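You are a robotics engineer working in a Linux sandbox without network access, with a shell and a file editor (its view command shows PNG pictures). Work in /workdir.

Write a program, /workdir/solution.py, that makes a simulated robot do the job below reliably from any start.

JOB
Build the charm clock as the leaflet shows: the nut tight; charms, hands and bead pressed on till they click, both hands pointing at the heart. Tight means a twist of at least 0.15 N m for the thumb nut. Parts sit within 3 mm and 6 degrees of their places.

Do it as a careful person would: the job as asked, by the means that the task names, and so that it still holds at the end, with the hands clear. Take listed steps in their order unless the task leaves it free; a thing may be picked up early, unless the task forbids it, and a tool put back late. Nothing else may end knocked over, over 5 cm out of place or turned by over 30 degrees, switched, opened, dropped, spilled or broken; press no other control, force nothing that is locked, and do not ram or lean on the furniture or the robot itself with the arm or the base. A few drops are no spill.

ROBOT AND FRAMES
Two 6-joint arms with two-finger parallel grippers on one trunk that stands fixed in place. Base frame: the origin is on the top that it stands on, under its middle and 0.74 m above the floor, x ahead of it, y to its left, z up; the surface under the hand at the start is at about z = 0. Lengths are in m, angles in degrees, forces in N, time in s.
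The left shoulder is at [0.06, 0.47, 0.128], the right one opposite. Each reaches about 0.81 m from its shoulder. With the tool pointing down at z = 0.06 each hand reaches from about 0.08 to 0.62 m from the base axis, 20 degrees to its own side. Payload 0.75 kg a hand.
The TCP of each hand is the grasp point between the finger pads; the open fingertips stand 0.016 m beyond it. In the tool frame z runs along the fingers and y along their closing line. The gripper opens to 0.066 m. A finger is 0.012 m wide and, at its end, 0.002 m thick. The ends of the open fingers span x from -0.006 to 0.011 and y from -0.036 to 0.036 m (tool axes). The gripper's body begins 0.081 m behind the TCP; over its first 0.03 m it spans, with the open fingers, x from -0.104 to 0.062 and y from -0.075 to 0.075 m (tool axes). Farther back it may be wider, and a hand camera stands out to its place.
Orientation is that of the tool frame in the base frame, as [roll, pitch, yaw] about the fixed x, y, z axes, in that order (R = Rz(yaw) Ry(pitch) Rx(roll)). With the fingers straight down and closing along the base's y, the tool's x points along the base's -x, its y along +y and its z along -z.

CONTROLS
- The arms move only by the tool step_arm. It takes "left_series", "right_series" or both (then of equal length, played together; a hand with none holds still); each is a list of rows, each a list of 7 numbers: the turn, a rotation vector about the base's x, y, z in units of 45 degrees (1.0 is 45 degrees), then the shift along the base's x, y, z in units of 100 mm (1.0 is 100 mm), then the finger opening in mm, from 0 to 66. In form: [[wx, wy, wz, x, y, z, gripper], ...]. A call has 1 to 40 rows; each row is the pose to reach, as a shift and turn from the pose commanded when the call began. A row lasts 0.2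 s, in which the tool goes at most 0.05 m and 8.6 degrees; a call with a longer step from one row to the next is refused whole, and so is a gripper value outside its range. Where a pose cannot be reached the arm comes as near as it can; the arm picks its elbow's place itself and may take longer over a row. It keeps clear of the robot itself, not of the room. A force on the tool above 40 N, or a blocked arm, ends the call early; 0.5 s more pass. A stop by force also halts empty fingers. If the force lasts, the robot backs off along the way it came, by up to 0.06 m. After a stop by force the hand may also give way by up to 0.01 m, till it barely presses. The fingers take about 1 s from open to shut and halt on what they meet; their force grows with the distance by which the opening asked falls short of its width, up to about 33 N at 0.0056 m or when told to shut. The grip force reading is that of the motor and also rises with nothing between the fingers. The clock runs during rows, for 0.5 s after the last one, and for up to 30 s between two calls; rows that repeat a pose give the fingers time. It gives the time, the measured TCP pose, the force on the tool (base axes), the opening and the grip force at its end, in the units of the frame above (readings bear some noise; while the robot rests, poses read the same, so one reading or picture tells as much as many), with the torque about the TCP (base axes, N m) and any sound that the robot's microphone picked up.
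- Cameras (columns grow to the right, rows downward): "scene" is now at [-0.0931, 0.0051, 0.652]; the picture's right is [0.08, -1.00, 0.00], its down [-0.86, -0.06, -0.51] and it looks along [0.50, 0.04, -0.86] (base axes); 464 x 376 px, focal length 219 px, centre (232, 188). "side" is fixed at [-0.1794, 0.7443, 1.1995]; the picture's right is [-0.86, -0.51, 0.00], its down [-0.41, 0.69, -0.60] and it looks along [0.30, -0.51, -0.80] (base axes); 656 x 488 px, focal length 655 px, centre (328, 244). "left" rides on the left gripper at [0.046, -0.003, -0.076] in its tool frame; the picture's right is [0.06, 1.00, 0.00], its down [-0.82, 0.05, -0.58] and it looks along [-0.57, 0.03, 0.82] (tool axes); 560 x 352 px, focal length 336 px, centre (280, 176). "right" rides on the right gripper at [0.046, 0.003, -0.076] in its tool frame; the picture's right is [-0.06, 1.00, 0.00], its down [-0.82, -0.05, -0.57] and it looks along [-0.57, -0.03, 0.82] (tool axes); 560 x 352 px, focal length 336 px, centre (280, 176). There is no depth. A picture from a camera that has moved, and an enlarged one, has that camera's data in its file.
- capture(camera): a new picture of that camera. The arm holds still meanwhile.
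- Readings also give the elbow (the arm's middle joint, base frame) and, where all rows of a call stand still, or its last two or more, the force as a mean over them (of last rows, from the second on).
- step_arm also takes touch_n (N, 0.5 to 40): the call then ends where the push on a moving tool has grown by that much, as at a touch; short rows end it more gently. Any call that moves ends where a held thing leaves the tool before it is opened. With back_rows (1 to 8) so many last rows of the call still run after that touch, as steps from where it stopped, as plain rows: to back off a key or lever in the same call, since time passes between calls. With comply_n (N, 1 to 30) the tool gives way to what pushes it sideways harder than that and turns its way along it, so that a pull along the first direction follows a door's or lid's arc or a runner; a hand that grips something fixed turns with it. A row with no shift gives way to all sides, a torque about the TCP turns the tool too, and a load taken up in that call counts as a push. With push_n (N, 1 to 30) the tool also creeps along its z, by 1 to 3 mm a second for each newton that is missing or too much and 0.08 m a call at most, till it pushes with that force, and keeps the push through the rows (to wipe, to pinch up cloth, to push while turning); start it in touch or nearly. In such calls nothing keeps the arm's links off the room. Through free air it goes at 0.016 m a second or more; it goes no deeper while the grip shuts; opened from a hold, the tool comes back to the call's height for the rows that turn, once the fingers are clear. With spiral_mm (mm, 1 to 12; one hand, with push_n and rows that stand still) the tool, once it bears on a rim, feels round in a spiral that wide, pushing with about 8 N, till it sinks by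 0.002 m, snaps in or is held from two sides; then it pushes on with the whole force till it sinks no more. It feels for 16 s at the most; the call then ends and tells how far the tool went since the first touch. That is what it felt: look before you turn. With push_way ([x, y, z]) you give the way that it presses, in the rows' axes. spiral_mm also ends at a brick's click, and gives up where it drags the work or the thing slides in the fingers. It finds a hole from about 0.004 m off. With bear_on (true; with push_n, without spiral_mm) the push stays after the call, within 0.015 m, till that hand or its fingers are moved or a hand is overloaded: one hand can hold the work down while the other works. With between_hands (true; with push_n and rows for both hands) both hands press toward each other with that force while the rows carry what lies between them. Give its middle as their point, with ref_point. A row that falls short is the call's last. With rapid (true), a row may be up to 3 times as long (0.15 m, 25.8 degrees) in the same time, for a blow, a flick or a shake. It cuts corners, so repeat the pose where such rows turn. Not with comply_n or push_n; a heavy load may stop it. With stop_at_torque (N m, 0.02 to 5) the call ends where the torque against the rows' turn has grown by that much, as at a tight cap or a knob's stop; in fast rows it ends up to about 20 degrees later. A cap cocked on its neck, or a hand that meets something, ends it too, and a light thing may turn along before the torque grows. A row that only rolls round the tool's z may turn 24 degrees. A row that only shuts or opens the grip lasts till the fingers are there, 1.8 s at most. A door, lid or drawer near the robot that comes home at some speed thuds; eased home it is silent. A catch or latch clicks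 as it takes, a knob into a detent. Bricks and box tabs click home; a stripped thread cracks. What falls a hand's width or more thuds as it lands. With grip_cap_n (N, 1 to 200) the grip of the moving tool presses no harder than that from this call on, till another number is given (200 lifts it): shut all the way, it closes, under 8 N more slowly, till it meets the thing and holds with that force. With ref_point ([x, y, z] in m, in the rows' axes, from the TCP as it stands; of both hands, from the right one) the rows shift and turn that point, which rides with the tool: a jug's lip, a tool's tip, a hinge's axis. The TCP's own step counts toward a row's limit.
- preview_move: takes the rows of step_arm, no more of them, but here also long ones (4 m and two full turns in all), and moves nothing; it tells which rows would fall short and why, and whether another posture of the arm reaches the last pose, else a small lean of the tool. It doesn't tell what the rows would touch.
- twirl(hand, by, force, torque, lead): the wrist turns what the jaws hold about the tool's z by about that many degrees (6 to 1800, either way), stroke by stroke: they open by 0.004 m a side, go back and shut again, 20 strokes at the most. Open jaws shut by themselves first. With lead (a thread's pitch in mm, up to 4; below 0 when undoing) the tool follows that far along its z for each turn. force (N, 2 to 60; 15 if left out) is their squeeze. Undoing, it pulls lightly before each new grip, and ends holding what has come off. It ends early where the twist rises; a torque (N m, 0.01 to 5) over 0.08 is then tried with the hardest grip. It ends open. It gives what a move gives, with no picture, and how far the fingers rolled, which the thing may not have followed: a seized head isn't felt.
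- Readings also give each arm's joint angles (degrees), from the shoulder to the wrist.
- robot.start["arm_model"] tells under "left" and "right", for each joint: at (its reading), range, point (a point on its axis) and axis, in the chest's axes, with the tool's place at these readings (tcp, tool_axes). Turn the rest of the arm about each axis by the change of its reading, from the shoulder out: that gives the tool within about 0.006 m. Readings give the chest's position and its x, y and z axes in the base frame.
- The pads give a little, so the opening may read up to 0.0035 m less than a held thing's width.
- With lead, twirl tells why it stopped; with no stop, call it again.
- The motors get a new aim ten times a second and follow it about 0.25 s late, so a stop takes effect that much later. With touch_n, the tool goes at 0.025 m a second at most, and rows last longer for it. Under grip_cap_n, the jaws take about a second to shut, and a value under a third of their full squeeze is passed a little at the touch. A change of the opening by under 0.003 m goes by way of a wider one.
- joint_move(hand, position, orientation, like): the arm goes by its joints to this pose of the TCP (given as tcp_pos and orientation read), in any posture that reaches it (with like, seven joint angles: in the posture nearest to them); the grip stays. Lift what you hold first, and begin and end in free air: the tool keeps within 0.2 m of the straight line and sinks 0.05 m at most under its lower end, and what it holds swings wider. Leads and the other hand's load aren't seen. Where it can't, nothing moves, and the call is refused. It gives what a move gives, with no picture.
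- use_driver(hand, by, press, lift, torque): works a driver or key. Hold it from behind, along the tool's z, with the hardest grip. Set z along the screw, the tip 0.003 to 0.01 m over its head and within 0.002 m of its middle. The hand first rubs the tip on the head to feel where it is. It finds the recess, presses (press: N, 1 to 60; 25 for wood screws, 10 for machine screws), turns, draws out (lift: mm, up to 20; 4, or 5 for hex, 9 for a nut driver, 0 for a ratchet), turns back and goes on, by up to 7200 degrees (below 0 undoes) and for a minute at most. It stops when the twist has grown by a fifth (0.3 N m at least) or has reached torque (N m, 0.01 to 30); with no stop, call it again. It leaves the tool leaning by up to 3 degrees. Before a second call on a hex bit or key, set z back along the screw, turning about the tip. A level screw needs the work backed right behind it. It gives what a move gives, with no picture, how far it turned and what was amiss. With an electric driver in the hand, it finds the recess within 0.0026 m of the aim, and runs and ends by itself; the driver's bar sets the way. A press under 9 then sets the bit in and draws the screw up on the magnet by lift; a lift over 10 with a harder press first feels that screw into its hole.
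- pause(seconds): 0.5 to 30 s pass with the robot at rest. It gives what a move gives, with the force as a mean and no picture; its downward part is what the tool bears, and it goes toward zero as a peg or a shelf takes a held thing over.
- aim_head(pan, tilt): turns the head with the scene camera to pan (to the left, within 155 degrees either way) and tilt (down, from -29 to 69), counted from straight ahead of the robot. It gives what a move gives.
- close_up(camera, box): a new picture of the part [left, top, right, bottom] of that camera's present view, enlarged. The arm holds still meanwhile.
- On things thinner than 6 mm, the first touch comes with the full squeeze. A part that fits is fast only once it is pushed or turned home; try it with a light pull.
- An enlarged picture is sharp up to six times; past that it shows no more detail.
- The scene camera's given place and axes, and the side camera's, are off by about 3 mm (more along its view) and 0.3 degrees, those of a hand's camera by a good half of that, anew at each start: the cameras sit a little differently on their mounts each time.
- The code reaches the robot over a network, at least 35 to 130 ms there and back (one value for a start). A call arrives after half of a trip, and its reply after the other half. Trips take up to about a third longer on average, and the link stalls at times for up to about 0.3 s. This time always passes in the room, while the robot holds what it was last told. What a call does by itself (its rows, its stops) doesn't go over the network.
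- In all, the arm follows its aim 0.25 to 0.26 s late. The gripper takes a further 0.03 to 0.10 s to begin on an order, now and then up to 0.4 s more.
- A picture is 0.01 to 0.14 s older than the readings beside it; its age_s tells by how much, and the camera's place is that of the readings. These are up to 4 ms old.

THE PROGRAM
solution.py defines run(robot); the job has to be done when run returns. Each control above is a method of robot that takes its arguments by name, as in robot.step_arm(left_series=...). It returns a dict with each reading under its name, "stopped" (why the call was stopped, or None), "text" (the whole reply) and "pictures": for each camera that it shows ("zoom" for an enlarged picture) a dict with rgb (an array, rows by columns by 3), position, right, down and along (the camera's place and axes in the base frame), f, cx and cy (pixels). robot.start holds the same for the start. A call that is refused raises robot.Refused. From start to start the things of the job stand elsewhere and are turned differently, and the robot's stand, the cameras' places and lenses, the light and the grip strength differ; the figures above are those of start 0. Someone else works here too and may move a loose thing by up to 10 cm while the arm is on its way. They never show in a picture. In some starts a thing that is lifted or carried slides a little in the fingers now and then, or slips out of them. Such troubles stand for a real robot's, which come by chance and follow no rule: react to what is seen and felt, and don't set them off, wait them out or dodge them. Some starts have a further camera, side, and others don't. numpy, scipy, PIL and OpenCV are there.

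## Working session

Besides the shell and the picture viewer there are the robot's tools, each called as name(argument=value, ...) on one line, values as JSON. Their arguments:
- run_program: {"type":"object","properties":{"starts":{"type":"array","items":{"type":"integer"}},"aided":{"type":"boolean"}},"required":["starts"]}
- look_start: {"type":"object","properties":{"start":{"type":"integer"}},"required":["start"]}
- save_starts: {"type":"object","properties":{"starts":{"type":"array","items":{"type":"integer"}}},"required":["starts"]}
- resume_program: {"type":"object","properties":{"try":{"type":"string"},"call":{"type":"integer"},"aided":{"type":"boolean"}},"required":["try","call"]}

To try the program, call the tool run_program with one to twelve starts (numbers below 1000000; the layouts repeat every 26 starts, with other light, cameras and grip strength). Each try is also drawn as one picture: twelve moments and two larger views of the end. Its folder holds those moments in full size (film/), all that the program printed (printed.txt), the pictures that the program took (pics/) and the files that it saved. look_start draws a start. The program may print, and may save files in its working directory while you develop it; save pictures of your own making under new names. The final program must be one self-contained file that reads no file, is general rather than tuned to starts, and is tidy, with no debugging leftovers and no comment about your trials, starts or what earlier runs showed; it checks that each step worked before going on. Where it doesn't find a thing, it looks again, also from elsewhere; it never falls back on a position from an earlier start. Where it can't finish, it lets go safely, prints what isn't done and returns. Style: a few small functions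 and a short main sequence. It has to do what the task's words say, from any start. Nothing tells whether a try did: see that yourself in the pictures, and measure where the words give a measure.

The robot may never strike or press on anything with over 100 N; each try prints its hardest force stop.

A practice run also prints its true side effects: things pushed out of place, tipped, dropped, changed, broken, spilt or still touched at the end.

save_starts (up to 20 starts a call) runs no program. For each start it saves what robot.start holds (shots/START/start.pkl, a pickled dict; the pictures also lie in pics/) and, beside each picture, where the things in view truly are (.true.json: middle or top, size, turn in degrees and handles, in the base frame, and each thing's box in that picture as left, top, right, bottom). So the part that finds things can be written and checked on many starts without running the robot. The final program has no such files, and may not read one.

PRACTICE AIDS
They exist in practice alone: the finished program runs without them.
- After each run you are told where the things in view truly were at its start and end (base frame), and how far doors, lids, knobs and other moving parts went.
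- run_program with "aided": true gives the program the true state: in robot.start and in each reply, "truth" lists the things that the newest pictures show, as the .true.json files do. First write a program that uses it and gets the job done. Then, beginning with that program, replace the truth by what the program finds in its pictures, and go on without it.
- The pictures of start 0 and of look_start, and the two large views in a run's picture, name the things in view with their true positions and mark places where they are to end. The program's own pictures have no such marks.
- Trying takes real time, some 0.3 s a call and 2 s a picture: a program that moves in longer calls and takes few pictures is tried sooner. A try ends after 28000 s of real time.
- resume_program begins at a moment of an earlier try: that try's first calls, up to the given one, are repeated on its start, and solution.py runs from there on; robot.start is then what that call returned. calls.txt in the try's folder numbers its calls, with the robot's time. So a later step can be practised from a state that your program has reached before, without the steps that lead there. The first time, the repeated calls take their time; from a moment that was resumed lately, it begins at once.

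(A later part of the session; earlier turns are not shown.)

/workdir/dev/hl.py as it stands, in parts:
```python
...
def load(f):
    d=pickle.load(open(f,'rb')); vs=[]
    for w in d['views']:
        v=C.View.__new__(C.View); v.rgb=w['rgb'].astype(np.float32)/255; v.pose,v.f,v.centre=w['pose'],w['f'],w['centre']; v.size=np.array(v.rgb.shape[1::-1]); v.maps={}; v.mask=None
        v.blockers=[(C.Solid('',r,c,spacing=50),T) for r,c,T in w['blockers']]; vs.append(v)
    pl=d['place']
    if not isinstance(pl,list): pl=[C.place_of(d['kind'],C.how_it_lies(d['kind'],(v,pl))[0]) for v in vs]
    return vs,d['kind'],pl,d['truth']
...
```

```bash
cd /workdir; cat dev/g.sh; cat dev/rig.py | head -150; cat dev/full.py; grep -h "lowered" runs/046_start271/out.txt | head -12; echo; for d in runs/046_start*; do echo $d $(grep -h "lowered" $d/out.txt | grep nut | head -3); done
```

```text
#!/bin/bash
# g.sh RUN [first last] : tumbling-related lines
awk -F'[\\[|]' -v a=${2:-0} -v b=${3:-99999} '$2>=a && $2<=b' /workdir/runs/$1/out.txt | grep -E "${PAT:-DROP|INSPECT|SET_DOWN|PICK.*t(9|1[0-9][0-9]|8)[0-9.]+ head|!! (press_fit|fasten|seat|take)|EVENT|Error|TILTED}" | cut -c1-150
"""dev harness: logging, overlays, checkpoints"""
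import sys,pickle,os,time,traceback,functools
import numpy as np, cv2
import clock as C
from base import Log
from an import overlay
np.set_printoptions(precision=1, suppress=True, linewidth=200, floatmode='fixed')
R=None; T0=time.time(); fits=[]; OUT=None
def say(*a): print(f'[{R.n}|{R.last["t"]:.0f}s]',*a,file=OUT)
def P(T): return f'{T[:3,3]*1000} y{C.yaw_of(T):.1f} t{C.tilt_of(T):.1f}'
def flush():
    global fits
    if fits:
        v=fits[-1][0]; last={}
        for w,S,T,sh,n,pose in fits:
            if w is v: last[S[0].colour+str(len(S)>3)]=(S,v.pose@np.linalg.inv(pose)@T,sh,n)
        keep=v.blockers,v.mask; v.blockers=[b for b in v.blockers][:4]; v.mask=None
        im=overlay(v,[(S,T,(255,0,0) if len(S)>3 else (0,255,0)) for S,T,sh,n in last.values()],k=1.5)
        v.blockers,v.mask=keep
        cv2.putText(im,f'{fits[-1][4]} '+' '.join(f'{x[2]:.2f}' for x in last.values()),(4,20),0,0.7,(255,0,255),2)
        os.makedirs('ov',exist_ok=True); cv2.imwrite(f'ov/{fits[-1][4]:04d}.jpg',im[...,::-1])
    fits=[]
def hook(obj,name,after=None,before=None):
    f=getattr(obj,name)
    @functools.wraps(f)
    def g(*a,**k):
        if before: before(*a,**k)
        try: r=f(*a,**k)
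        except C.Trouble as e:
            say('!!',name,e); raise
        if after: after(r,*a,**k)
        return r
    setattr(obj,name,g)
def setup(robot):
    global R,OUT
    R=Log(robot); OUT=open('out.txt','w',buffering=1)
    def onfit(r,views,S,*a,**k):
        if fits and fits[-1][0] is not views[0]: flush()
        if R.log and R.log[-1][1] in('capture','close_up'): fits.append((views[0],S,r[0],r[1],R.n,views[0].pose.copy()))
    hook(C,'fit',onfit)
    st={}
    def bmove(arm,*g,**k): st['a']=arm.tool
    def onmove(r,arm,*g,**k):
        if not g: return
        n=arm.link.now; s,t=C.gap(g[-1],st['a']); s2,t2=C.gap(arm.tool,st['a'])
        ex=' '.join(str(n.get(k)) for k in ('heard','stopped',arm.side+' hand out of reach, approached as far as the arm can') if n.get(k))
        say(f'   {arm.side[0]} cmd{s*1000}{np.linalg.norm(t):.0f}° got{s2*1000} z{arm.tool[2,3]*1000:.1f} F{np.array(n[arm.side+"_wrist_force"])} Tz{arm.twist:.2f} w{arm.width*1000:.1f}',ex)
    hook(C.Arm,'move',onmove,bmove)
    hook(C.Arm,'twirl',lambda r,arm,a,**k:say(f'   twirl {a:.0f} roll {arm.roll(arm.tool):.1f} z{arm.tool[2,3]*1000:.1f} Fz{arm.push:.1f} Tz{arm.twist:.2f} w{arm.width*1000:.1f}','' if r else 'STOP',arm.link.now.get('heard') or ''))
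    hook(C.Arm,'can_reach',lambda r,arm,*g:r or say('  preview',arm.side,g[-1][:3,3]*1000,f"{C.heading_of(g[-1]):.0f}",R.log[-1][3]['text'][25:110]))
    hook(C,'sight',lambda r,v,kind,T,*a:say(' sight',kind,P(r),'d',C.gap(r,T)[0]*1000,f'share {fits[-1][3]:.2f}' if fits else ''))
    def bh(arm,*a): st['h']=arm.held
    hook(C,'see_held',lambda r,arm,v:say(' held',arm.load.kind,arm.held[:3,3]*1000,'d',C.gap(arm.held,st['h'])[0]*1000,C.gap(arm.held,st['h'])[1],f'share {fits[-1][3]:.2f}' if fits else '','SLID'*int(np.linalg.norm(C.gap(arm.held,st['h'])[0])>0.0025 or np.linalg.norm(C.gap(arm.held,st['h'])[1])>6)),bh)
    def bc(b,*a,**k): st['c']=b.clock
    hook(C.Bench,'see_clock',lambda r,b,arm,*a,**k:say(' clock',P(b.clock),'d',C.gap(b.clock,st['c'])[0]*1000,'lean',arm.lean,f'share {fits[-1][3]:.2f}' if fits else ''),bc)
    hook(C.Bench,'follow_clock',lambda r,b,*a,**k:say(' follow',P(b.clock),'d',C.gap(b.clock,st['c'])[0]*1000,f'share {fits[-1][3]:.2f}' if fits else ''),bc)
    hook(C.Bench,'find_clock',lambda r,b:say('find_clock',P(b.clock),'leaflet',None if b.leaflet is None else P(b.leaflet)))
    hook(C.Bench,'survey',lambda r,b,*a,**k:say('survey',{k:[(T[:2,3]*1000).round().astype(int).tolist() for T in v] for k,v in b.loose.items()}))
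    hook(C.Arm,'find_fingers',lambda r,a:say('mount',a.side,a.mount_error*1000,f'share {fits[-1][3]:.2f}'))
    hook(C,'pick_up',None,lambda b,p:say(f'PICK {p.kind} {p.arm.side} cost {p.cost:.1f} at {P(p.part)} heading {C.heading_of(p.part@p.grip):.0f} tilt {np.degrees(np.arcsin(p.grip[2,0])):.0f} spin {p.spin}'))
    def bl(arm,T,*a,**k): say(' lower from',C.gap(arm.holding_at(T),arm.tool)[0]*1000,C.gap(arm.holding_at(T),arm.tool)[1])
    hook(C,'lower',lambda r,arm,T,*a,**k:say(' lowered to',C.gap(arm.holding_at(T),arm.tool)[0]*1000,C.gap(arm.holding_at(T),arm.tool)[1],f'F{arm.push:.0f}'),bl)
    hook(C,'set_down',None,lambda b,arm,T:say('SET_DOWN',arm.load.kind,P(T)))
    hook(C,'pin_shows',lambda r,b,T:say('pin_shows',r,P(T)))
    hook(C,'stroke',lambda r,arm:say(f'stroke twist {r:.2f}'))
    hook(C,'take_stock',None,lambda b,*a:say('TAKE_STOCK clicks',b.link.clicks,'done',len(b.done)))
    def pre(b,step): say('STEP',step.name,f'real {time.time()-T0:.0f}s'); checkpoint(b,f'c{R.n}',quiet=True)
    for n in ('seat_dial','fasten_nut','press_fit'): hook(C,n,lambda r,b,step:say('DONE',step.name),pre)
    hook(C.Link,'call',lambda r,l,c,**k:(r.get('stopped') or r.get('heard') not in(None,'snap')) and c=='step_arm' and 'spiral_mm' not in k and 'torque grew' not in str(r.get('stopped')) and say('EVENT',r.get('heard'),r.get('stopped')))
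    seen=set()
    def tr(r,l,c,**k):
        for t in r.get('truth') or []:
            key=(t['name'],*np.round(np.array(t['centre'])*100),t['tilt']//10)
            if c=='close_up' and t['tilt']>12 and key not in seen and not any(a.load for a in st['b'].arms): seen.add(key); say('TILTED',t['name'],t['centre'],t['tilt'])
    hook(C.Link,'call',tr)
    hook(C.Bench,'park',None,lambda b,*a:st.__setitem__('b',b))
    def dump(view,model,near,reach):
        os.makedirs('mc',exist_ok=True)
        pickle.dump(dict(rgb=(view.rgb*255).round().astype(np.uint8),pose=view.pose,f=view.f,centre=view.centre,blockers=[(s.rings,s.convex,T) for s,T in view.blockers],done=[C.STEPS.index(s) for s in st['b'].done],near=near,reach=reach),open(f'mc/{R.n:04d}.pkl','wb'))
    hook(C,'match_clock',lambda r,*a:r[1]<0.85 and (say(f' match {r[1]:.2f}'),dump(*a)))
    return R
def checkpoint(b,name,quiet=False):
    r=b.link.robot; b.link.robot=None; keep=b.link.now,b.done
    b.link.now={k:v for k,v in b.link.now.items() if k!='pictures'}; b.done=[C.STEPS.index(s) for s in b.done]
    views=[v for v in (getattr(b.head,'whole',None),*(getattr(a,'seen',None) for a in b.arms)) if v is not None]
    store=[(v,v.rgb,v.maps,v.mask) for v in views]
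    for v in views: v.maps={}; v.mask=None; v.rgb=None
    os.makedirs('ck',exist_ok=True); pickle.dump(b,open(f'ck/{name}.pkl','wb')); b.link.robot=r; b.link.now,b.done=keep
    for v,*x in store[::-1]: v.rgb,v.maps,v.mask=x
    if not quiet: say('CHECKPOINT',name,'call',R.n,f'real {time.time()-T0:.0f}s')
def restore(path):
    b=pickle.load(open(path,'rb')); b.link.robot=R; b.done=[C.STEPS[i] for i in b.done]
    b.link.call('pause',seconds=0.5); return b
def truth(cam,*names,near=None):
    for t in R.capture(camera=cam).get('truth',[]):
        if t['name'] in names or near is not None and np.linalg.norm(np.array(t['centre'][:2])-near[:2])<0.015: say('  TRUTH',t['name'],np.array(t['centre'])*1000,t['yaw'],t['tilt'])
def guarded(f):
    def run(robot):
        setup(robot)
        try: f(R)
        except Exception: traceback.print_exc(file=OUT); traceback.print_exc(limit=-2,file=sys.stdout)
        flush(); R.save(); say(f'END real {time.time()-T0:.0f}s')
    return run
_setup=setup
def setup(robot):
    r=_setup(robot)
    hook(C.Arm,'feel_in',lambda r,arm:say('SPIRAL',arm.link.now.get('heard'),str(arm.link.now.get('stopped'))[30:90]))
    def rel(r,arm,*a): say(' release',f'roll {arm.roll(arm.tool):.1f}')
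    hook(C.Arm,'release',rel)
    def aimed(r,b,arm,step):
        v,S,T=fits[-1][:3]; say('AIMED',step.kind,f'{C.yaw_of(C.inv(b.clock)@T):.1f} share {fits[-1][3]:.2f}')
    hook(C,'check_aim',aimed)
    def insp(r,b,kind,T):
        ts=[t for t in R.log[-1][3].get('truth') or [] if np.linalg.norm(np.array(t['centre'][:2])-r[:2,3])<0.035]
        say('INSPECT',kind,P(r),[(t['name'],t['yaw'],t['tilt']) for t in ts])
    hook(C,'inspect',insp)
    def hil(r,kind,*ss):
        if len(ss)<2: return
        views=[s[0] for s in ss]; place=[s[1] for s in ss]
        os.makedirs('hl',exist_ok=True); say(f' lies {r[1]:.2f}',P(r[0]))
        pickle.dump(dict(kind=kind,place=place,truth=R.log[-1][3].get('truth'),views=[dict(rgb=(v.rgb*255).round().astype(np.uint8),pose=v.pose,f=v.f,centre=v.centre,blockers=[(s.rings,s.convex,T) for s,T in v.blockers]) for v in views]),open(f'hl/{R.n:04d}_{len(os.listdir("hl"))}.pkl','wb'))
    hook(C,'how_it_lies',hil)
    hook(C,'look_in_place',lambda r,b,step:step.kind!='dial' and (b.nut_started if step.kind=='nut' else len(b.loose.get(step.kind,[]))==1) and say('INPLACE?',step.name))
    return r
from rig import *
@guarded
def run(robot):
    C.run(robot)
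[45|40s]  lowered to [-0.2  0.6 -1.1] [0.7 0.3 0.4] F12
[94|87s]  lowered to [ -2.4   0.1 -27.4] [-1.9  0.8 -0.0] F10
[118|122s]  lowered to [ 0.1 -0.5  3.8] [0.5 1.3 0.3] F10
[150|157s]  lowered to [-0.3  0.6  0.3] [0.9 0.5 0.1] F15
[183|201s]  lowered to [-1.1 -1.5  4.0] [ 0.9  0.4 -0.4] F5
[215|248s]  lowered to [-0.5  0.7  6.0] [-0.2  0.1  0.9] F12
[253|286s]  lowered to [0.2 0.4 1.3] [0.2 0.3 0.4] F13
[276|311s]  lowered to [ 0.3  0.2 -0.8] [ 0.8  0.8 -0.4] F12
[335|378s]  lowered to [-0.7 -0.0 -9.2] [-0.0 -0.1  0.3] F9
[358|408s]  lowered to [-0.9  0.7  0.1] [ 0.5  1.4 -0.1] F13
[391|442s]  lowered to [-0.5  0.0 -0.6] [-0.0  0.1  0.1] F12
[469|530s]  lowered to [0.7 0.2 0.3] [0.3 0.2 0.6] F11

runs/046_start261
runs/046_start267
runs/046_start271
runs/046_start273
runs/046_start274
runs/046_start275
runs/046_start276
runs/046_start277
runs/046_start278
runs/046_start279
runs/046_start281
runs/046_start284
```

```bash
cd /workdir; awk -F'[\\[|]' '$2>=60 && $2<=130' runs/046_start271/out.txt | cut -c1-170
```

```text
[61|46s] survey {'nut': [[519, -110]], 'heart': [[209, -461]], 'star': [[273, -243], [346, -345], [566, -269]], 'blue flower': [[215, -166], [151, -91], [471, -255], [411
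[63|46s] PICK nut right cost 5.6 at [ 518.8 -109.6    0.0] y-4.8 t0.0 heading -185 tilt 12 spin 15
[64|59s]    r cmd[ -20.1  421.1 -120.3]60° got[ -26.5  417.1 -122.0] z158.3 F[-2.3 -3.0 -0.1] Tz-0.04 w66.4 
[65|59s]  clock [333.8   0.5   2.0] y-12.8 t0.0 d [-2.8  7.4  2.0] lean [-1.8  1.6  0.0] share 1.00
[66|65s]    r cmd[ 214.8  -56.3 -103.4]117° got[ 217.0  -52.9 -100.3] z58.0 F[1.2 1.4 1.0] Tz0.01 w37.1 
[67|65s]  sight nut [ 515.3 -101.2    2.3] y-4.8 t0.5 d [-3.5  8.4  2.3] share 0.96
[68|66s]    r cmd[-11.3   5.1 -15.6]2° got[-12.9   2.6 -33.5] z22.8 F[5.8 5.1 0.4] Tz-0.01 w37.1 
[69|67s]    r cmd[1.6 2.5 0.0]2° got[1.9 1.7 0.7] z23.5 F[ 5.1  5.0 -1.0] Tz-0.03 w37.1 
[70|67s]  sight nut [ 513.2 -100.9   -4.0] y-4.8 t0.3 d [-2.1  0.3 -6.3] share 0.90
[71|68s]    r cmd[-2.8  0.3 -6.9]0° got[-2.3 -1.5 -6.4] z17.0 F[ 5.1  4.6 -0.9] Tz0.00 w37.1 
[72|68s]    r cmd[-0.6  1.9 -2.2]0° got[-1.5  2.1  0.1] z17.1 F[ 1.9  1.8 -0.5] Tz-0.01 w37.1 
[73|69s]    r cmd[ 0.9 -0.2 -2.3]0° got[1.1 0.9 0.2] z17.3 F[ 3.2  3.4 -0.1] Tz-0.06 w37.1 
[74|69s]  sight nut [ 515.1 -101.4    1.9] y-4.8 t1.2 d [ 1.9 -0.4  6.0] share 0.80
[75|70s]    r cmd[ 0.0  0.0 15.8]0° got[-2.5 -3.0  5.3] z22.4 F[ 0.9  0.9 -2.4] Tz0.01 w37.1 
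[76|71s]    r cmd[ 4.2  0.4 -1.5]0° got[3.8 2.9 8.1] z30.5 F[-2.0 -2.1 -0.9] Tz0.01 w37.1 
[77|72s]    r cmd[ 0.4 -2.5 -7.9]0° got[ 2.8 -0.6 -2.4] z28.1 F[2.3 3.4 1.0] Tz-0.01 w37.1 
[78|73s]    r cmd[-2.4 -1.9 -5.7]0° got[-2.0 -2.0 -7.6] z20.5 F[ 3.8  3.2 -0.1] Tz0.00 w37.1 
[79|73s]  sight nut [ 514.0 -101.6   -1.1] y-4.8 t2.0 d [-1.1 -0.2 -3.0] share 0.85
[80|74s]    r cmd[0.0 0.0 0.0]0° got[-0.4 -0.9 -1.6] z17.7 F[3.8 5.1 0.9] Tz-0.01 w22.4 
[81|78s]    r cmd[-180.5  102.1  108.5]7° got[-178.7  103.5  103.0] z120.7 F[ 1.2  3.7 -1.9] Tz0.02 w22.4 
[82|78s]  held nut [-1.8  0.1 20.3] d [-0.4  0.1 -0.3] [-0.2  0.0 -0.1] share 0.77 
[82|78s]  clock [331.1   1.8   0.2] y-12.5 t0.0 d [-2.7  1.3 -1.7] lean [-1.6  1.8  0.0] share 1.00
[83|79s]    r cmd[ -4.2  -0.9 -17.1]1° got[ -2.6  -3.2 -14.1] z105.9 F[ 3.0  6.0 -0.5] Tz0.01 w22.4 
[84|80s]    r cmd[-1.6  2.3 -4.4]0° got[-2.4  1.6 -1.1] z104.8 F[1.1 4.4 0.7] Tz-0.02 w22.4 
[85|81s]    r cmd[ 0.8  0.7 -3.4]0° got[0.6 1.0 0.1] z104.9 F[2.1 4.5 0.3] Tz-0.01 w22.4 
[86|81s]  held nut [-2.8 -0.3 21.2] d [-1.0 -0.3  0.9] [ 0.3 -0.4  0.1] share 0.94 
[86|81s]  follow [330.8   1.6   0.5] y-12.6 t0.0 d [-0.3 -0.2  0.3] share 1.00
[86|81s]  lower from [  0.5  -1.4 -43.0] [-0.9  0.1  0.0]
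[87|82s]    r cmd[ 0.3 -0.8 -3.5]0° got[-0.3 -1.1 -3.2] z101.5 F[1.3 4.0 1.0] Tz0.00 w22.4 
[88|82s]    r cmd[ 0.5 -0.2 -3.5]0° got[-0.1 -0.2 -2.4] z99.1 F[1.0 4.1 1.0] Tz0.00 w22.4 
[89|83s]    r cmd[ 0.6 -0.0 -3.5]0° got[ 0.0  0.5 -1.3] z97.8 F[0.5 0.9 0.4] Tz-0.03 w22.4 
[90|84s]    r cmd[ 0.6 -0.3 -3.5]0° got[-0.2  0.2 -2.1] z95.7 F[1.0 2.4 1.7] Tz-0.01 w22.4 
[91|85s]    r cmd[ 0.7 -0.5 -3.5]0° got[ 1.8 -0.8 -2.8] z92.9 F[1.4 1.7 0.1] Tz-0.04 w22.4 
[92|86s]    r cmd[-0.4  0.0 -3.5]0° got[ 0.5  0.5 -0.9] z92.0 F[0.5 0.6 1.4] Tz0.00 w22.4 
[93|86s]    r cmd[-0.7 -0.3 -3.5]0° got[ 0.5 -0.5 -2.1] z89.9 F[0.3 1.6 4.7] Tz0.03 w22.1 
[94|87s]    r cmd[-1.0  0.0 -3.5]0° got[ 0.7 -0.1 -0.8] z89.1 F[1.1 2.6 9.9] Tz-0.01 w21.4 
[94|87s]  lowered to [ -2.4   0.1 -27.4] [-1.9  0.8 -0.0] F10
[95|96s] SPIRAL None  it sank and bears again, or is held from two sides; the com
[95|96s] !! fasten_nut the nut met no thread and has to be turned over
[95|96s] TAKE_STOCK clicks 0 done 1
[97|103s]    r cmd[   2.9 -469.4  217.8]177° got[   5.1 -466.1  219.0] z281.2 F[ 0.9  0.6 -2.2] Tz0.04 w21.6 
[99|103s] find_clock [336.7  -8.8   0.0] y-10.8 t0.0 leaflet [570.0  10.0   0.0] y-2.0 t0.0
[108|103s] survey {'heart': [[209, -461]], 'star': [[273, -243], [346, -345], [566, -269]], 'blue flower': [[215, -166], [151, -91], [470, -255], [411, -308]], 'pink flow
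[108|103s] SET_DOWN nut [ 450.0 -150.0    9.0] y-0.0 t180.0
[109|114s]    r cmd[ 120.4  316.7 -240.0]12° got[ 118.5  314.1 -233.0] z48.2 F[-0.3  0.3  1.3] Tz0.02 w21.6 
[109|114s]  lower from [  1.9   2.6 -27.0] [0.6 1.4 0.3]
[110|115s]    r cmd[ 1.2  1.5 -3.5]0° got[-0.4 -0.3 -6.7] z41.5 F[-2.0 -1.6  0.8] Tz0.02 w21.6 
[111|116s]    r cmd[ 1.4  1.7 -3.5]0° got[ 0.3  0.3 -4.9] z36.6 F[-3.5 -3.1 -0.1] Tz0.00 w21.6 
[112|117s]    r cmd[ 1.2  1.5 -3.5]0° got[ 1.7  1.9 -3.9] z32.7 F[-4.2 -3.9  0.0] Tz0.02 w21.6 
[113|117s]    r cmd[ 0.2  0.4 -3.5]0° got[ 0.1  1.2 -2.9] z29.8 F[-2.7 -2.3  0.2] Tz0.09 w21.6 
[114|118s]    r cmd[ 0.1 -0.3 -3.5]0° got[ 1.9  1.0 -1.7] z28.1 F[-0.3 -0.1  0.3] Tz0.03 w21.6 
[115|119s]    r cmd[-1.0 -0.9 -3.5]0° got[-0.2  0.2 -2.9] z25.2 F[1.2 0.1 0.6] Tz-0.01 w21.6 
[116|120s]    r cmd[-0.9 -1.0 -3.5]0° got[-0.8 -0.6 -4.0] z21.2 F[1.2 0.5 0.4] Tz0.03 w21.6 
[117|121s]    r cmd[-0.4 -0.7 -3.5]0° got[ 0.1  0.0 -1.3] z19.9 F[1.4 0.9 1.8] Tz0.03 w21.6 
[118|122s]    r cmd[-0.5 -0.7 -3.5]0° got[-0.9 -0.6 -2.5] z17.4 F[ 2.8  1.0 10.0] Tz0.04 w21.6 
[118|122s]  lowered to [ 0.1 -0.5  3.8] [0.5 1.3 0.3] F10
[119|122s]    r cmd[0.0 0.0 4.0]0° got[0.1 0.0 0.0] z17.4 F[0.0 1.0 6.5] Tz0.01 w21.6 
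[120|123s]    r cmd[0.0 0.0 0.0]0° got[-0.3 -0.2 -0.4] z17.0 F[1.4 0.4 1.2] Tz0.02 w35.7 
[120|123s]  release roll -36.4
[121|125s]    r cmd[ 0.0  0.0 40.0]0° got[-4.4 -2.7 23.7] z40.7 F[ 0.4 -0.4 -2.2] Tz0.01 w35.7 
[122|128s]    r cmd[-117.9 -317.6  239.3]15° got[-110.6 -312.7  254.0] z294.7 F[ 0.6 -0.7 -0.6] Tz0.00 w35.7 
[123|128s] STEP nut real 272s
[124|131s]    r cmd[ 108.0  265.8 -239.7]84° got[ 106.1  261.0 -234.0] z60.7 F[0.4 0.9 2.3] Tz0.05 w66.3 
[127|135s]    r cmd[-43.3  59.2  -4.9]90° got[-45.0  61.4  -4.9] z55.0 F[0.7 0.2 1.3] Tz-0.01 w66.3 
[129|135s]  lies 0.91 [ 447.2 -151.6    1.8] y-15.5 t2.6
[129|135s] INSPECT nut [ 447.6 -151.6    9.5] y164.5 t177.4 [('thumb nut', 26.0, 0)]
```

```bash
cd /workdir; PAT="INSPECT|SET_DOWN|PICK|!! fasten|EVENT|TILTED|lowered|stroke|SPIRAL" dev/g.sh 046_start271 130 700; cat src/b_models.py
```

```text
[131|135s] PICK nut right cost 15.5 at [ 447.6 -151.6    9.5] y164.5 t177.4 heading -15 tilt -0 spin 0
[141|146s] SET_DOWN nut [ 300.0 -400.0    9.0] y90.0 t180.0
[150|157s]  lowered to [-0.3  0.6  0.3] [0.9 0.5 0.1] F15
[159|170s] INSPECT nut [ 296.9 -401.7    9.2] y165.8 t178.9 [('thumb nut', -49.0, 0)]
[161|170s] PICK nut right cost 0.6 at [ 296.9 -401.7    9.2] y165.8 t178.9 heading -104 tilt -38 spin 0
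[172|185s] SET_DOWN nut [171.1  97.8  11.9] y-60.0 t92.0
[183|201s]  lowered to [-1.1 -1.5  4.0] [ 0.9  0.4 -0.4] F5
[191|214s] TILTED thumb nut [0.181, 0.104, 0.011] 90
[194|219s] INSPECT nut [168.8  97.1  11.9] y-163.5 t92.6 [('thumb nut', 120.0, 90)]
[196|219s] PICK nut left cost 0.1 at [168.8  97.1  11.9] y-163.5 t92.6 heading 27 tilt -65 spin 0
[205|236s] SET_DOWN nut [323.4 224.0   4.9] y30.0 t25.0
[215|248s]  lowered to [-0.5  0.7  6.0] [-0.2  0.1  0.9] F12
[224|259s] INSPECT nut [330.7 217.0   0.1] y6.5 t0.7 []
[226|259s] PICK nut left cost 4.6 at [330.7 217.0   0.1] y6.5 t0.0 heading -158 tilt 0 spin 0
[253|286s]  lowered to [0.2 0.4 1.3] [0.2 0.3 0.4] F13
[253|286s] !! fasten_nut the nut met no thread and has to be turned over
[267|294s] SET_DOWN nut [325.0 225.0   9.0] y-60.0 t180.0
[276|311s]  lowered to [ 0.3  0.2 -0.8] [ 0.8  0.8 -0.4] F12
[281|317s] TILTED thumb nut [0.327, 0.229, 0.005] 180
[287|324s] TILTED thumb nut [0.328, 0.286, 0.005] 180
[287|324s] INSPECT nut [322.1 223.2   9.1] y117.7 t179.2 []
[289|324s] PICK nut left cost 15.6 at [322.1 223.2   9.1] y117.7 t179.2 heading -62 tilt -20 spin 0
[291|331s] !! fasten_nut the nut is not where it was
[310|351s] INSPECT nut [324.0 279.9   0.2] y-8.2 t1.1 [('thumb nut', -106.0, 180)]
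[312|351s] PICK nut left cost 4.7 at [324.0 279.9   0.2] y-8.2 t0.0 heading 82 tilt 0 spin 345
[335|378s]  lowered to [-0.7 -0.0 -9.2] [-0.0 -0.1  0.3] F9
[336|383s] SPIRAL None it sank and bears again, or is held from two sides; the comm
[336|383s] !! fasten_nut the nut met no thread and has to be turned over
[348|388s] SET_DOWN nut [325.0 275.0   9.0] y60.0 t180.0
[358|408s]  lowered to [-0.9  0.7  0.1] [ 0.5  1.4 -0.1] F13
[363|413s] TILTED thumb nut [0.329, 0.278, 0.005] 180
[369|420s] INSPECT nut [324.0 271.7   9.2] y-97.7 t179.2 [('thumb nut', 137.0, 180)]
[371|420s] PICK nut left cost 15.1 at [324.0 271.7   9.2] y-97.7 t179.2 heading -98 tilt 0 spin 0
[383|434s] SET_DOWN nut [300.0 350.0   9.0] y-90.0 t180.0
[391|442s]  lowered to [-0.5  0.0 -0.6] [-0.0  0.1  0.1] F12
[400|454s] INSPECT nut [298.8 347.8   9.1] y98.4 t179.5 []
[402|454s] PICK nut left cost 0.5 at [298.8 347.8   9.1] y98.4 t179.5 heading -262 tilt -38 spin 0
[408|468s] !! fasten_nut the nut is not where it was
[427|492s] INSPECT nut [298.8 347.6   0.2] y-13.9 t1.1 []
[429|492s] PICK nut left cost 4.7 at [298.8 347.6   0.2] y-13.9 t0.0 heading -134 tilt 0 spin 330
[469|530s]  lowered to [0.7 0.2 0.3] [0.3 0.2 0.6] F11
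[469|530s] !! fasten_nut the nut met no thread and has to be turned over
[482|536s] SET_DOWN nut [300.0 300.0   9.0] y-90.0 t180.0
[492|555s]  lowered to [-0.2  0.9 -1.0] [ 1.1  1.7 -0.2] F14
[497|560s] TILTED thumb nut [0.3, 0.305, 0.005] 180
[503|567s] INSPECT nut [296.2 298.6   9.1] y92.1 t179.2 [('thumb nut', -108.0, 180)]
[505|567s] PICK nut left cost 1.6 at [296.2 298.6   9.1] y92.1 t179.2 heading -238 tilt -38 spin 0
[517|587s] SET_DOWN nut [145.5 150.0  11.8] y-86.5 t92.0
[526|601s]  lowered to [-0.0 -0.1  6.4] [-0.6 -0.1 -0.3] F5
[531|608s] TILTED thumb nut [0.165, 0.142, 0.011] 90
[534|614s] INSPECT nut [151.0 134.6  11.6] y168.8 t86.8 [('thumb nut', 89.0, 90)]
[536|614s] PICK nut left cost 0.2 at [151.0 134.6  11.6] y168.8 t86.8 heading -1 tilt -65 spin 0
[545|628s] SET_DOWN nut [173.1  75.0   4.9] y-180.0 t25.0
[554|639s]  lowered to [-0.2  0.2  5.4] [ 0.2 -0.2  0.0] F6
[562|650s] INSPECT nut [176.5  66.7   0.2] y-23.7 t0.8 [('thumb nut', 69.0, 0)]
[565|656s] PICK nut right cost 4.1 at [176.5  66.7   0.2] y-23.7 t0.0 heading -54 tilt 0 spin 330
[595|684s]  lowered to [ 0.1  0.2 -5.4] [-1.4  0.9 -0.3] F8
[613|706s] stroke twist 0.00
[627|724s] stroke twist 0.00
[639|740s] stroke twist 0.00
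[651|756s] stroke twist 0.00
[663|772s] stroke twist 0.00
[675|788s] stroke twist 0.00
[694|808s] stroke twist 0.27
# ---------------------------------------------------------------- shapes of the parts

class Solid:
    """A body spanned by rings of points, anticlockwise and from the bottom up."""

    def __init__(self, colour, rings, convex=True, spacing=1.0):
        self.colour, self.rings, self.convex = colour, rings, convex
        self.middle = rings.mean((0, 1))
        ahead = np.roll(rings, -1, 1)
        sides = np.cross(ahead[:-1] - rings[1:], ahead[1:] - rings[:-1])
        lid = np.cross(rings[:1], ahead[:1]).sum(1, keepdims=True) + 0 * rings[:1]
        faces = np.concatenate([-lid, sides, lid])
        faces /= norm(faces, axis=-1, keepdims=True)
        start, end, one, other = (np.concatenate(pair).reshape(-1, 3) for pair in (
            (rings, rings[:-1]), (ahead, rings[1:]), (faces[:-1], faces[1:-1]), (faces[1:], np.roll(faces[1:-1], 1, 1))))
        counts = np.maximum(1, np.round(norm(end - start, axis=1) / (spacing * MM))).astype(int)
        edge = np.repeat(np.arange(len(counts)), counts)
        share = np.concatenate([(np.arange(n) + 0.5) / n for n in counts])[:, None]
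        self.points = start[edge] + (end - start)[edge] * share
        self.along = ((end - start) / norm(end - start, axis=1, keepdims=True))[edge]
        self.faces = one[edge], other[edge]

    def rim(self, eye):
        """The points where the surface turns away from the eye, with their tangents and normals."""
        one, other = self.faces
        sight = eye - self.points
        keep = np.sum(one * sight, 1) * np.sum(other * sight, 1) < 0
        return self.points[keep], self.along[keep], (one + other)[keep]

    def at(self, T):
        return Solid(self.colour, carry(T, self.rings), self.convex)


def prism(colour, shape, levels, convex=True, spacing=1.0):
    """A flat shape (mm) drawn upward through levels of (height in mm, scale)."""
    return Solid(colour, np.array([np.c_[shape * s, np.full(len(shape), z)] for z, s in levels]) * MM, convex, spacing)


def disc(radius, sides=32):
    return polar(radius, np.arange(sides) * 360 / sides)


def box(x0, x1, y0, y1):
    return np.array([[x0, y0], [x1, y0], [x1, y1], [x0, y1]], float)


def mirrored(half):
    """The shape whose upper half, from the +x axis round to the -x axis, is given."""
    half = np.array(half, float)
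    return np.vstack([half, half[-2:0:-1] * [1, -1]])


def five_fold(angles, radii):
    """The shape with these radii from a tip (0 degrees) to the next valley (36 degrees), one tip toward three o'clock."""
    angles, radii = np.r_[angles, 72 - np.array(angles[-2:0:-1])], np.r_[radii, radii[-2:0:-1]]
    return np.vstack([polar(radii, angles + 72 * k - 90) for k in range(5)])


def clock_hand(colour, length, root, tip):
    blade = np.vstack([[5, -root], [length - tip, 0] + polar(tip, np.arange(-90, 91, 30)), [5, root]])
    return [prism(colour, blade, [(0, 1), (2.3, 1)]), prism(colour, disc(8), [(0.3, 1), (9, 1)])]


def fingers(width):
    """The two finger wedges in the tool frame."""
    half = width / 2 / MM
    return [Solid("black", MM * np.array([
        np.c_[box(back, front, *sorted([side * (half + inner), side * (half + outer)])), np.full(4, z)]
        for back, front, inner, outer, z in ((-22.4, 20.4, 5.6, 27.1, -44), (-1.7, 8.3, 0, 1.7, 15.6))]))
        for side in (1, -1)]


PADS = level(3 * MM, 0, 12.6 * MM)


def knuckles(width):
    """The roots of the fingers, which fill the lower corners of a hand camera's view."""
    return [prism("", box(-25, 25, *sorted([side * (width / 2 / MM + 14), side * 90])), [(-50, 1), (-42, 1)], spacing=50)
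            for side in (1, -1)]


def hour_place(hour, z):
    return level(*polar(74 * MM, -30 * hour), z)


# Each model has its origin at the bottom of its hole or axis, and its x toward twelve o'clock.
DOMED = [(0, 1), (8.8, 1), (10.1, 0.95), (12, 0.6)]
FLOWER = five_fold([0, 10, 20, 30, 36], [14.7, 14.35, 13.13, 10.88, 8.1])
STAR = five_fold([0, 12, 24, 36], [14.8, 11.1, 8.7, 8.0])
HEART = mirrored([[6.8, 0], [9.4, 2.1], [10.8, 4.4], [11.2, 6.6], [10.7, 9], [9.3, 11.1], [7.2, 12.5], [4.7, 13.1],
                  [2.1, 12.5], [-0.7, 10.8], [-5, 6.1], [-9.2, 1.6], [-11.3, 0]])
PIN = prism("brass", disc(2.93, 12), [(0, 1), (5, 1), (5.8, 0.73)], spacing=0.7)
PEGS = [PIN.at(hour_place(hour, 6 * MM)) for hour in range(12)]
SHELL = prism("teal", disc(99.85, 96), [(0.4, 1), (23.6, 1)], spacing=3)
SPINDLE = [prism("", disc(r, 12), [(low, 1), (high, 1)]) for r, low, high in ((4, 24, 49), (3, 49, 58), (2, 58, 74))]
MOVEMENT = prism("black", polar(37.9, np.add.outer([45, 135, 225, 315], [-2, 2]).ravel()), [(6.4, 1), (21.6, 1)], spacing=2)
NOTCH_PIN = prism("brass", disc(3.4, 12) + [95.1, 0], [(24, 1), (32, 1)], spacing=0.4)
LEAN = np.tan(np.radians(30))
LEAFLET = Solid("", np.array([np.c_[box(z * LEAN, z * LEAN + 0.004, -0.215, 0.215), np.full(4, z)] for z in (0, 0.27)]), spacing=50)
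MODELS = {
    "case": [SHELL, MOVEMENT, NOTCH_PIN, *SPINDLE],
    "dial": [prism("white", disc(100, 96), [(0, 1), (6, 1)], spacing=3), prism("", disc(18), [(6, 1), (16, 1)]), *PEGS],
    "nut": [prism("brass", disc(11.6), [(0, 1), (8, 1), (9, 0.94)])],
    "heart": [prism("red", HEART, DOMED, convex=False, spacing=0.8)],
    "star": [prism("yellow", STAR, DOMED, convex=False, spacing=0.8)],
    "blue flower": [prism("blue", FLOWER, DOMED, convex=False, spacing=0.8)],
    "pink flower": [prism("pink", FLOWER, DOMED, convex=False, spacing=0.8)],
    "hour hand": clock_hand("black", 46, 2.7, 5.5),
    "minute hand": clock_hand("orange", 70, 3.0, 3.9),
    "bead": [prism("green", disc(8), [(0, 1), (9.4, 1), (12, 0.8)], spacing=0.7)],
}
```

```bash
cd /workdir; ls runs/046_start271 | head -20; cat dev/base.py | head -60; sed -n 90,98p runs/046_start271/calls.txt | cut -c1-400
```

```text
calls.txt
ck
film
film.png
hl
log.pkl
out.txt
ov
pics
printed.txt
solution.py
import numpy as np, pickle, os, sys, time
from scipy.spatial.transform import Rotation as Rot
np.set_printoptions(precision=4, suppress=True, linewidth=160)
SH={'left':np.array([0.06,0.47,0.128]),'right':np.array([0.06,-0.47,0.128])}
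def proj(c, p):
    d = np.array(p) - c['position']
    z = d @ c['along']
    return np.stack([c['cx'] + c['f']*(d@c['right'])/z, c['cy'] + c['f']*(d@c['down'])/z],-1)
def down(yaw, tilt=0):
    return Rot.from_euler('z', yaw, degrees=True)*Rot.from_euler('y', -tilt, degrees=True)*Rot.from_euler('xyz',[180,0,180],degrees=True)
class Log:
    def __init__(s, robot):
        s.robot=robot; s.last=robot.start; s.log=[]; s.start=robot.start; s.Refused=robot.Refused; s.n=0
    def __getattr__(s, name):
        def f(**kw):
            s.n+=1
            r=getattr(s.robot,name)(**kw)
            if 'left_tcp_pos' in r: s.last=r
            e={k:v for k,v in r.items() if k!='pictures'}
            e['pictures']={k:{a:b for a,b in v.items() if a!='rgb'} for k,v in r.get('pictures',{}).items()}
            s.log.append((s.n,name,kw,e,{k:v for k,v in s.last.items() if k not in('pictures','text','truth')}))
            return r
        return f
    def save(s): pickle.dump(s.log,open('log.pkl','wb'))
class Arm:
    def __init__(s, robot, h):
        s.robot, s.h = robot, h; s.g=robot.last[h+'_width']*1000; s.g=min(66,s.g)
    @property
    def p(s): return np.array(s.robot.last[s.h+'_tcp_pos'])
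    @property
    def R(s): return Rot.from_euler('xyz', s.robot.last[s.h+'_orientation'], degrees=True)
    def rel(s, d, w=(0,0,0), g=None, step=0.04, hold=1, say=True, **kw):
        g = s.g if g is None else g
        d=np.array(d,float); w=np.array(w,float)
        n = int(max(1, np.ceil(np.linalg.norm(d)/step), np.ceil(np.degrees(np.linalg.norm(w))/8)))
        rows = [list(np.degrees(w)/45*i/n)+list(d*10*i/n)+[g] for i in range(1,n+1)]
        r = s.robot.step_arm(**{s.h+'_series': rows+[rows[-1]]*hold}, **kw)
        s.g=g
        if say: s.say(r)
        return r
    def say(s,r):
        h=s.h
        print(s.robot.n, h, 't',r['t'], r[h+'_tcp_pos'], r[h+'_orientation'], 'F',r[h+'_wrist_force'],'T',r[h+'_wrist_torque'],'w',r[h+'_width'],r[h+'_grasp_force'], r['stopped'], {k:v for k,v in r.items() if not k.startswith(('left','right','chest','head')) and k not in('t','text','pictures','stopped','truth')})
    def go(s, p, R, g=None, it=1, **kw):
        for i in range(it):
            r=s.rel(np.array(p)-s.p, (R*s.R.inv()).as_rotvec(), g, **kw)
        return r
    def cam(s): return s.robot.capture(camera=s.h)['pictures'][s.h]
def zoom(robot, cam, c, p, z):
    u=proj(c,p); H,W=c['rgb'].shape[:2]; w,h=W/z,H/z
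    x=int(np.clip(u[0]-w/2,0,W-w)); y=int(np.clip(u[1]-h/2,0,H-h))
    return robot.close_up(camera=cam, box=[x,y,int(x+w),int(y+h)])['pictures']['zoom']
def viewpose(target, yaw, tilt, dist, v=110):
    R=down(yaw,tilt)
    ray=np.array([-0.57,0,0.82])+ (v-176)/336*np.array([-0.82,0,-0.57]); ray/=np.linalg.norm(ray)
    return np.array(target)-R.apply(np.array([0.046,0,-0.076])+dist*ray), R
J6=[0,1,3,4,5,6]
class Kin:
    def __init__(s, start, h):
        m=start['arm_model'][h]; o=np.array(start['chest position'])
90 84.1 s step_arm
91 84.9 s step_arm
92 85.7 s step_arm
93 86.5 s step_arm
94 87.3 s step_arm
95 95.8 s step_arm
96 101.6 s step_arm
97 102.6 s step_arm
98 102.7 s capture
```

```bash
cd /workdir; python3 - <<'E'
import pickle
L=pickle.load(open('runs/046_start271/log.pkl','rb'))
for n,name,kw,e,last in L:
    if n in (93,94,95,96,335,336):
        s='right' if n<200 else 'left'
        print(n,name,e.get(s+'_tcp_pos'),e.get(s+'_wrist_force'),e.get(s+'_width'),e.get('stopped'),e.get('heard'))
E
for d in runs/046_start* runs/04[0-2]_start*; do python3 - $d <<'E'
import sys,re
try: t=open(sys.argv[1]+'/out.txt').read().split('\n')
except: sys.exit()
on=False;o=[]
for l in t:
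    if 'STEP nut' in l: on=True
    if 'DONE nut' in l: on=False
    if on and ('lowered to' in l or 'SPIRAL' in l or 'stroke' in l): o.append(re.sub(r'\s+',' ',l.split('] ',1)[1])[:40].replace('stroke twist ','').replace('lowered to',''))
print(sys.argv[1][5:],' | '.join(o)[:170])
E
done
```

```text
93 step_arm [0.3298, 0.0015, 0.0899] [0.3, 1.6, 4.7] 0.0221 None None
94 step_arm [0.3305, 0.0014, 0.0891] [1.1, 2.6, 9.9] 0.0214 None None
95 step_arm [0.3271, -0.0006, 0.0622] [0.1, -2.4, 0.7] 0.0216 stopped in row 3 (right hand): it sank and bears again, or is held from two sides; the commanded pose is now the measured one None
96 step_arm [0.3339, -0.4277, 0.2681] [1.4, 0.0, -0.8] 0.0216 None None
335 step_arm [0.3313, -0.0082, 0.0694] [0.7, -2.6, 9.1] 0.0229 None None
336 step_arm [0.3304, -0.0072, 0.0594] [-2.2, 3.4, -1.0] 0.0226 stopped in row 3 (left hand): it sank and bears again, or is held from two sides; the commanded pose is now the measured one None
046_start261   [ 0.6 -0.2 -4.8] [0.2 0.3 0. | 0.00 | 0.00 | 0.00 | 0.00 | 0.00 | 0.00 | 0.36
046_start267   [-0.2 0.3 -5.4] [1.0 0.6 0.1 | 0.00 | 0.00 | 0.00 | 0.00 | 0.00 | 0.00 | 0.39
046_start271   [ -2.4 0.1 -27.4] [-1.9 0.8  | SPIRAL None it sank and bears again, or  |   [ 0.1 -0.5 3.8] [0.5 1.3 0.3 |   [-0.3 0.6 0.3] [0.9 0.5 0.1] |   [-1.1 -1.5 4.0] [ 0.9 0.4 
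046_start273   [-0.6 0.5 -4.6] [0.7 0.4 0.2 | 0.00 | 0.00 | 0.00 | 0.00 | 0.00 | 0.00 | 0.32
046_start274   [-0.3 -0.7 -5.6] [1.6 0.5 0. | 0.00 | 0.00 | 0.00 | 0.00 | 0.00 | 0.00 | 0.38
046_start275   [ 0.2 0.1 -5.7] [0.3 0.2 0.2 | 0.00 | 0.00 | 0.00 | 0.00 | 0.00 | 0.00 | 0.34
046_start276   [ 0.6 -0.0 -5.4] [-0.6 0.2 0 | 0.00 | 0.00 | 0.00 | 0.00 | 0.00 | 0.00 | 0.34
046_start277   [-0.3 -0.0 -5.9] [ 0.4 0.5 - | 0.00 | 0.00 | 0.00 | 0.00 | 0.00 | 0.00 | 0.34
046_start278   [-0.3 0.6 -5.2] [ 0.6 0.2 -0 | 0.00 | 0.00 | 0.00 | 0.00 | 0.00 | 0.00 | 0.32
046_start279   [ 0.4 -0.7 -5.6] [0.5 0.4 0. | 0.00 | 0.00 | 0.00 | 0.00 | 0.00 | 0.00 | 0.29
046_start281   [-0.2 -0.4 -8.6] [-0.3 0.2 0 | SPIRAL None  | 0.00 | 0.00 | 0.00 | 0.00 | 0.00 | 0.00 | 0.38
046_start284   [ 0.2 0.0 -5.2] [1.5 1.0 0.0 | 0.00 | 0.00 | 0.00 | 0.00 | 0.00 | 0.00 | 0.37
040_start0   [ 0.3 -0.4 -4.8] [-0.2 -0.1  | 0.00 | 0.00 | 0.00 | 0.00 | 0.00 | 0.00 | 0.37
041_start0 
041_start3   [-0.5 0.0 1.5] [-0.8 0.3 0.0 |   [ 0.3 0.0 -9.0] [0.6 0.1 0.6 | 0.00 | 0.00 | 0.00 | 0.00 | 0.00 | 0.00 | 0.34
041_start8   [-0.3 0.2 -5.7] [0.3 0.4 0.4 | 0.00 | 0.00 | 0.00 | 0.00 | 0.00 | 0.00 | 0.39
042_start0   [-0.7 0.5 1.3] [ 0.1 0.4 -0. | 0.00 | 0.00 | 0.00 | 0.00 | 0.14 | 0.00 | 0.00 | 0.00 | 0.00 | 0.00 | 0.00 | 0.00 | 0.00 | 0.00 | 0.00 | 0.00 | 0.00 | 0.00 | 0.00 | 0.00
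042_start3   [ 0.4 0.3 -5.3] [-0.3 0.1 0. | 0.00 | 0.00 | 0.00 | 0.00 | 0.00 | 0.00 | 0.31
042_start8   [-0.6 0.1 -1.6] [ 0.9 0.5 -1
042_start9   [-0.3 0.4 -5.2] [0.4 0.6 0.2 | 0.00 | 0.00 | 0.00 | 0.00 | 0.00 | 0.00 | 0.43
```

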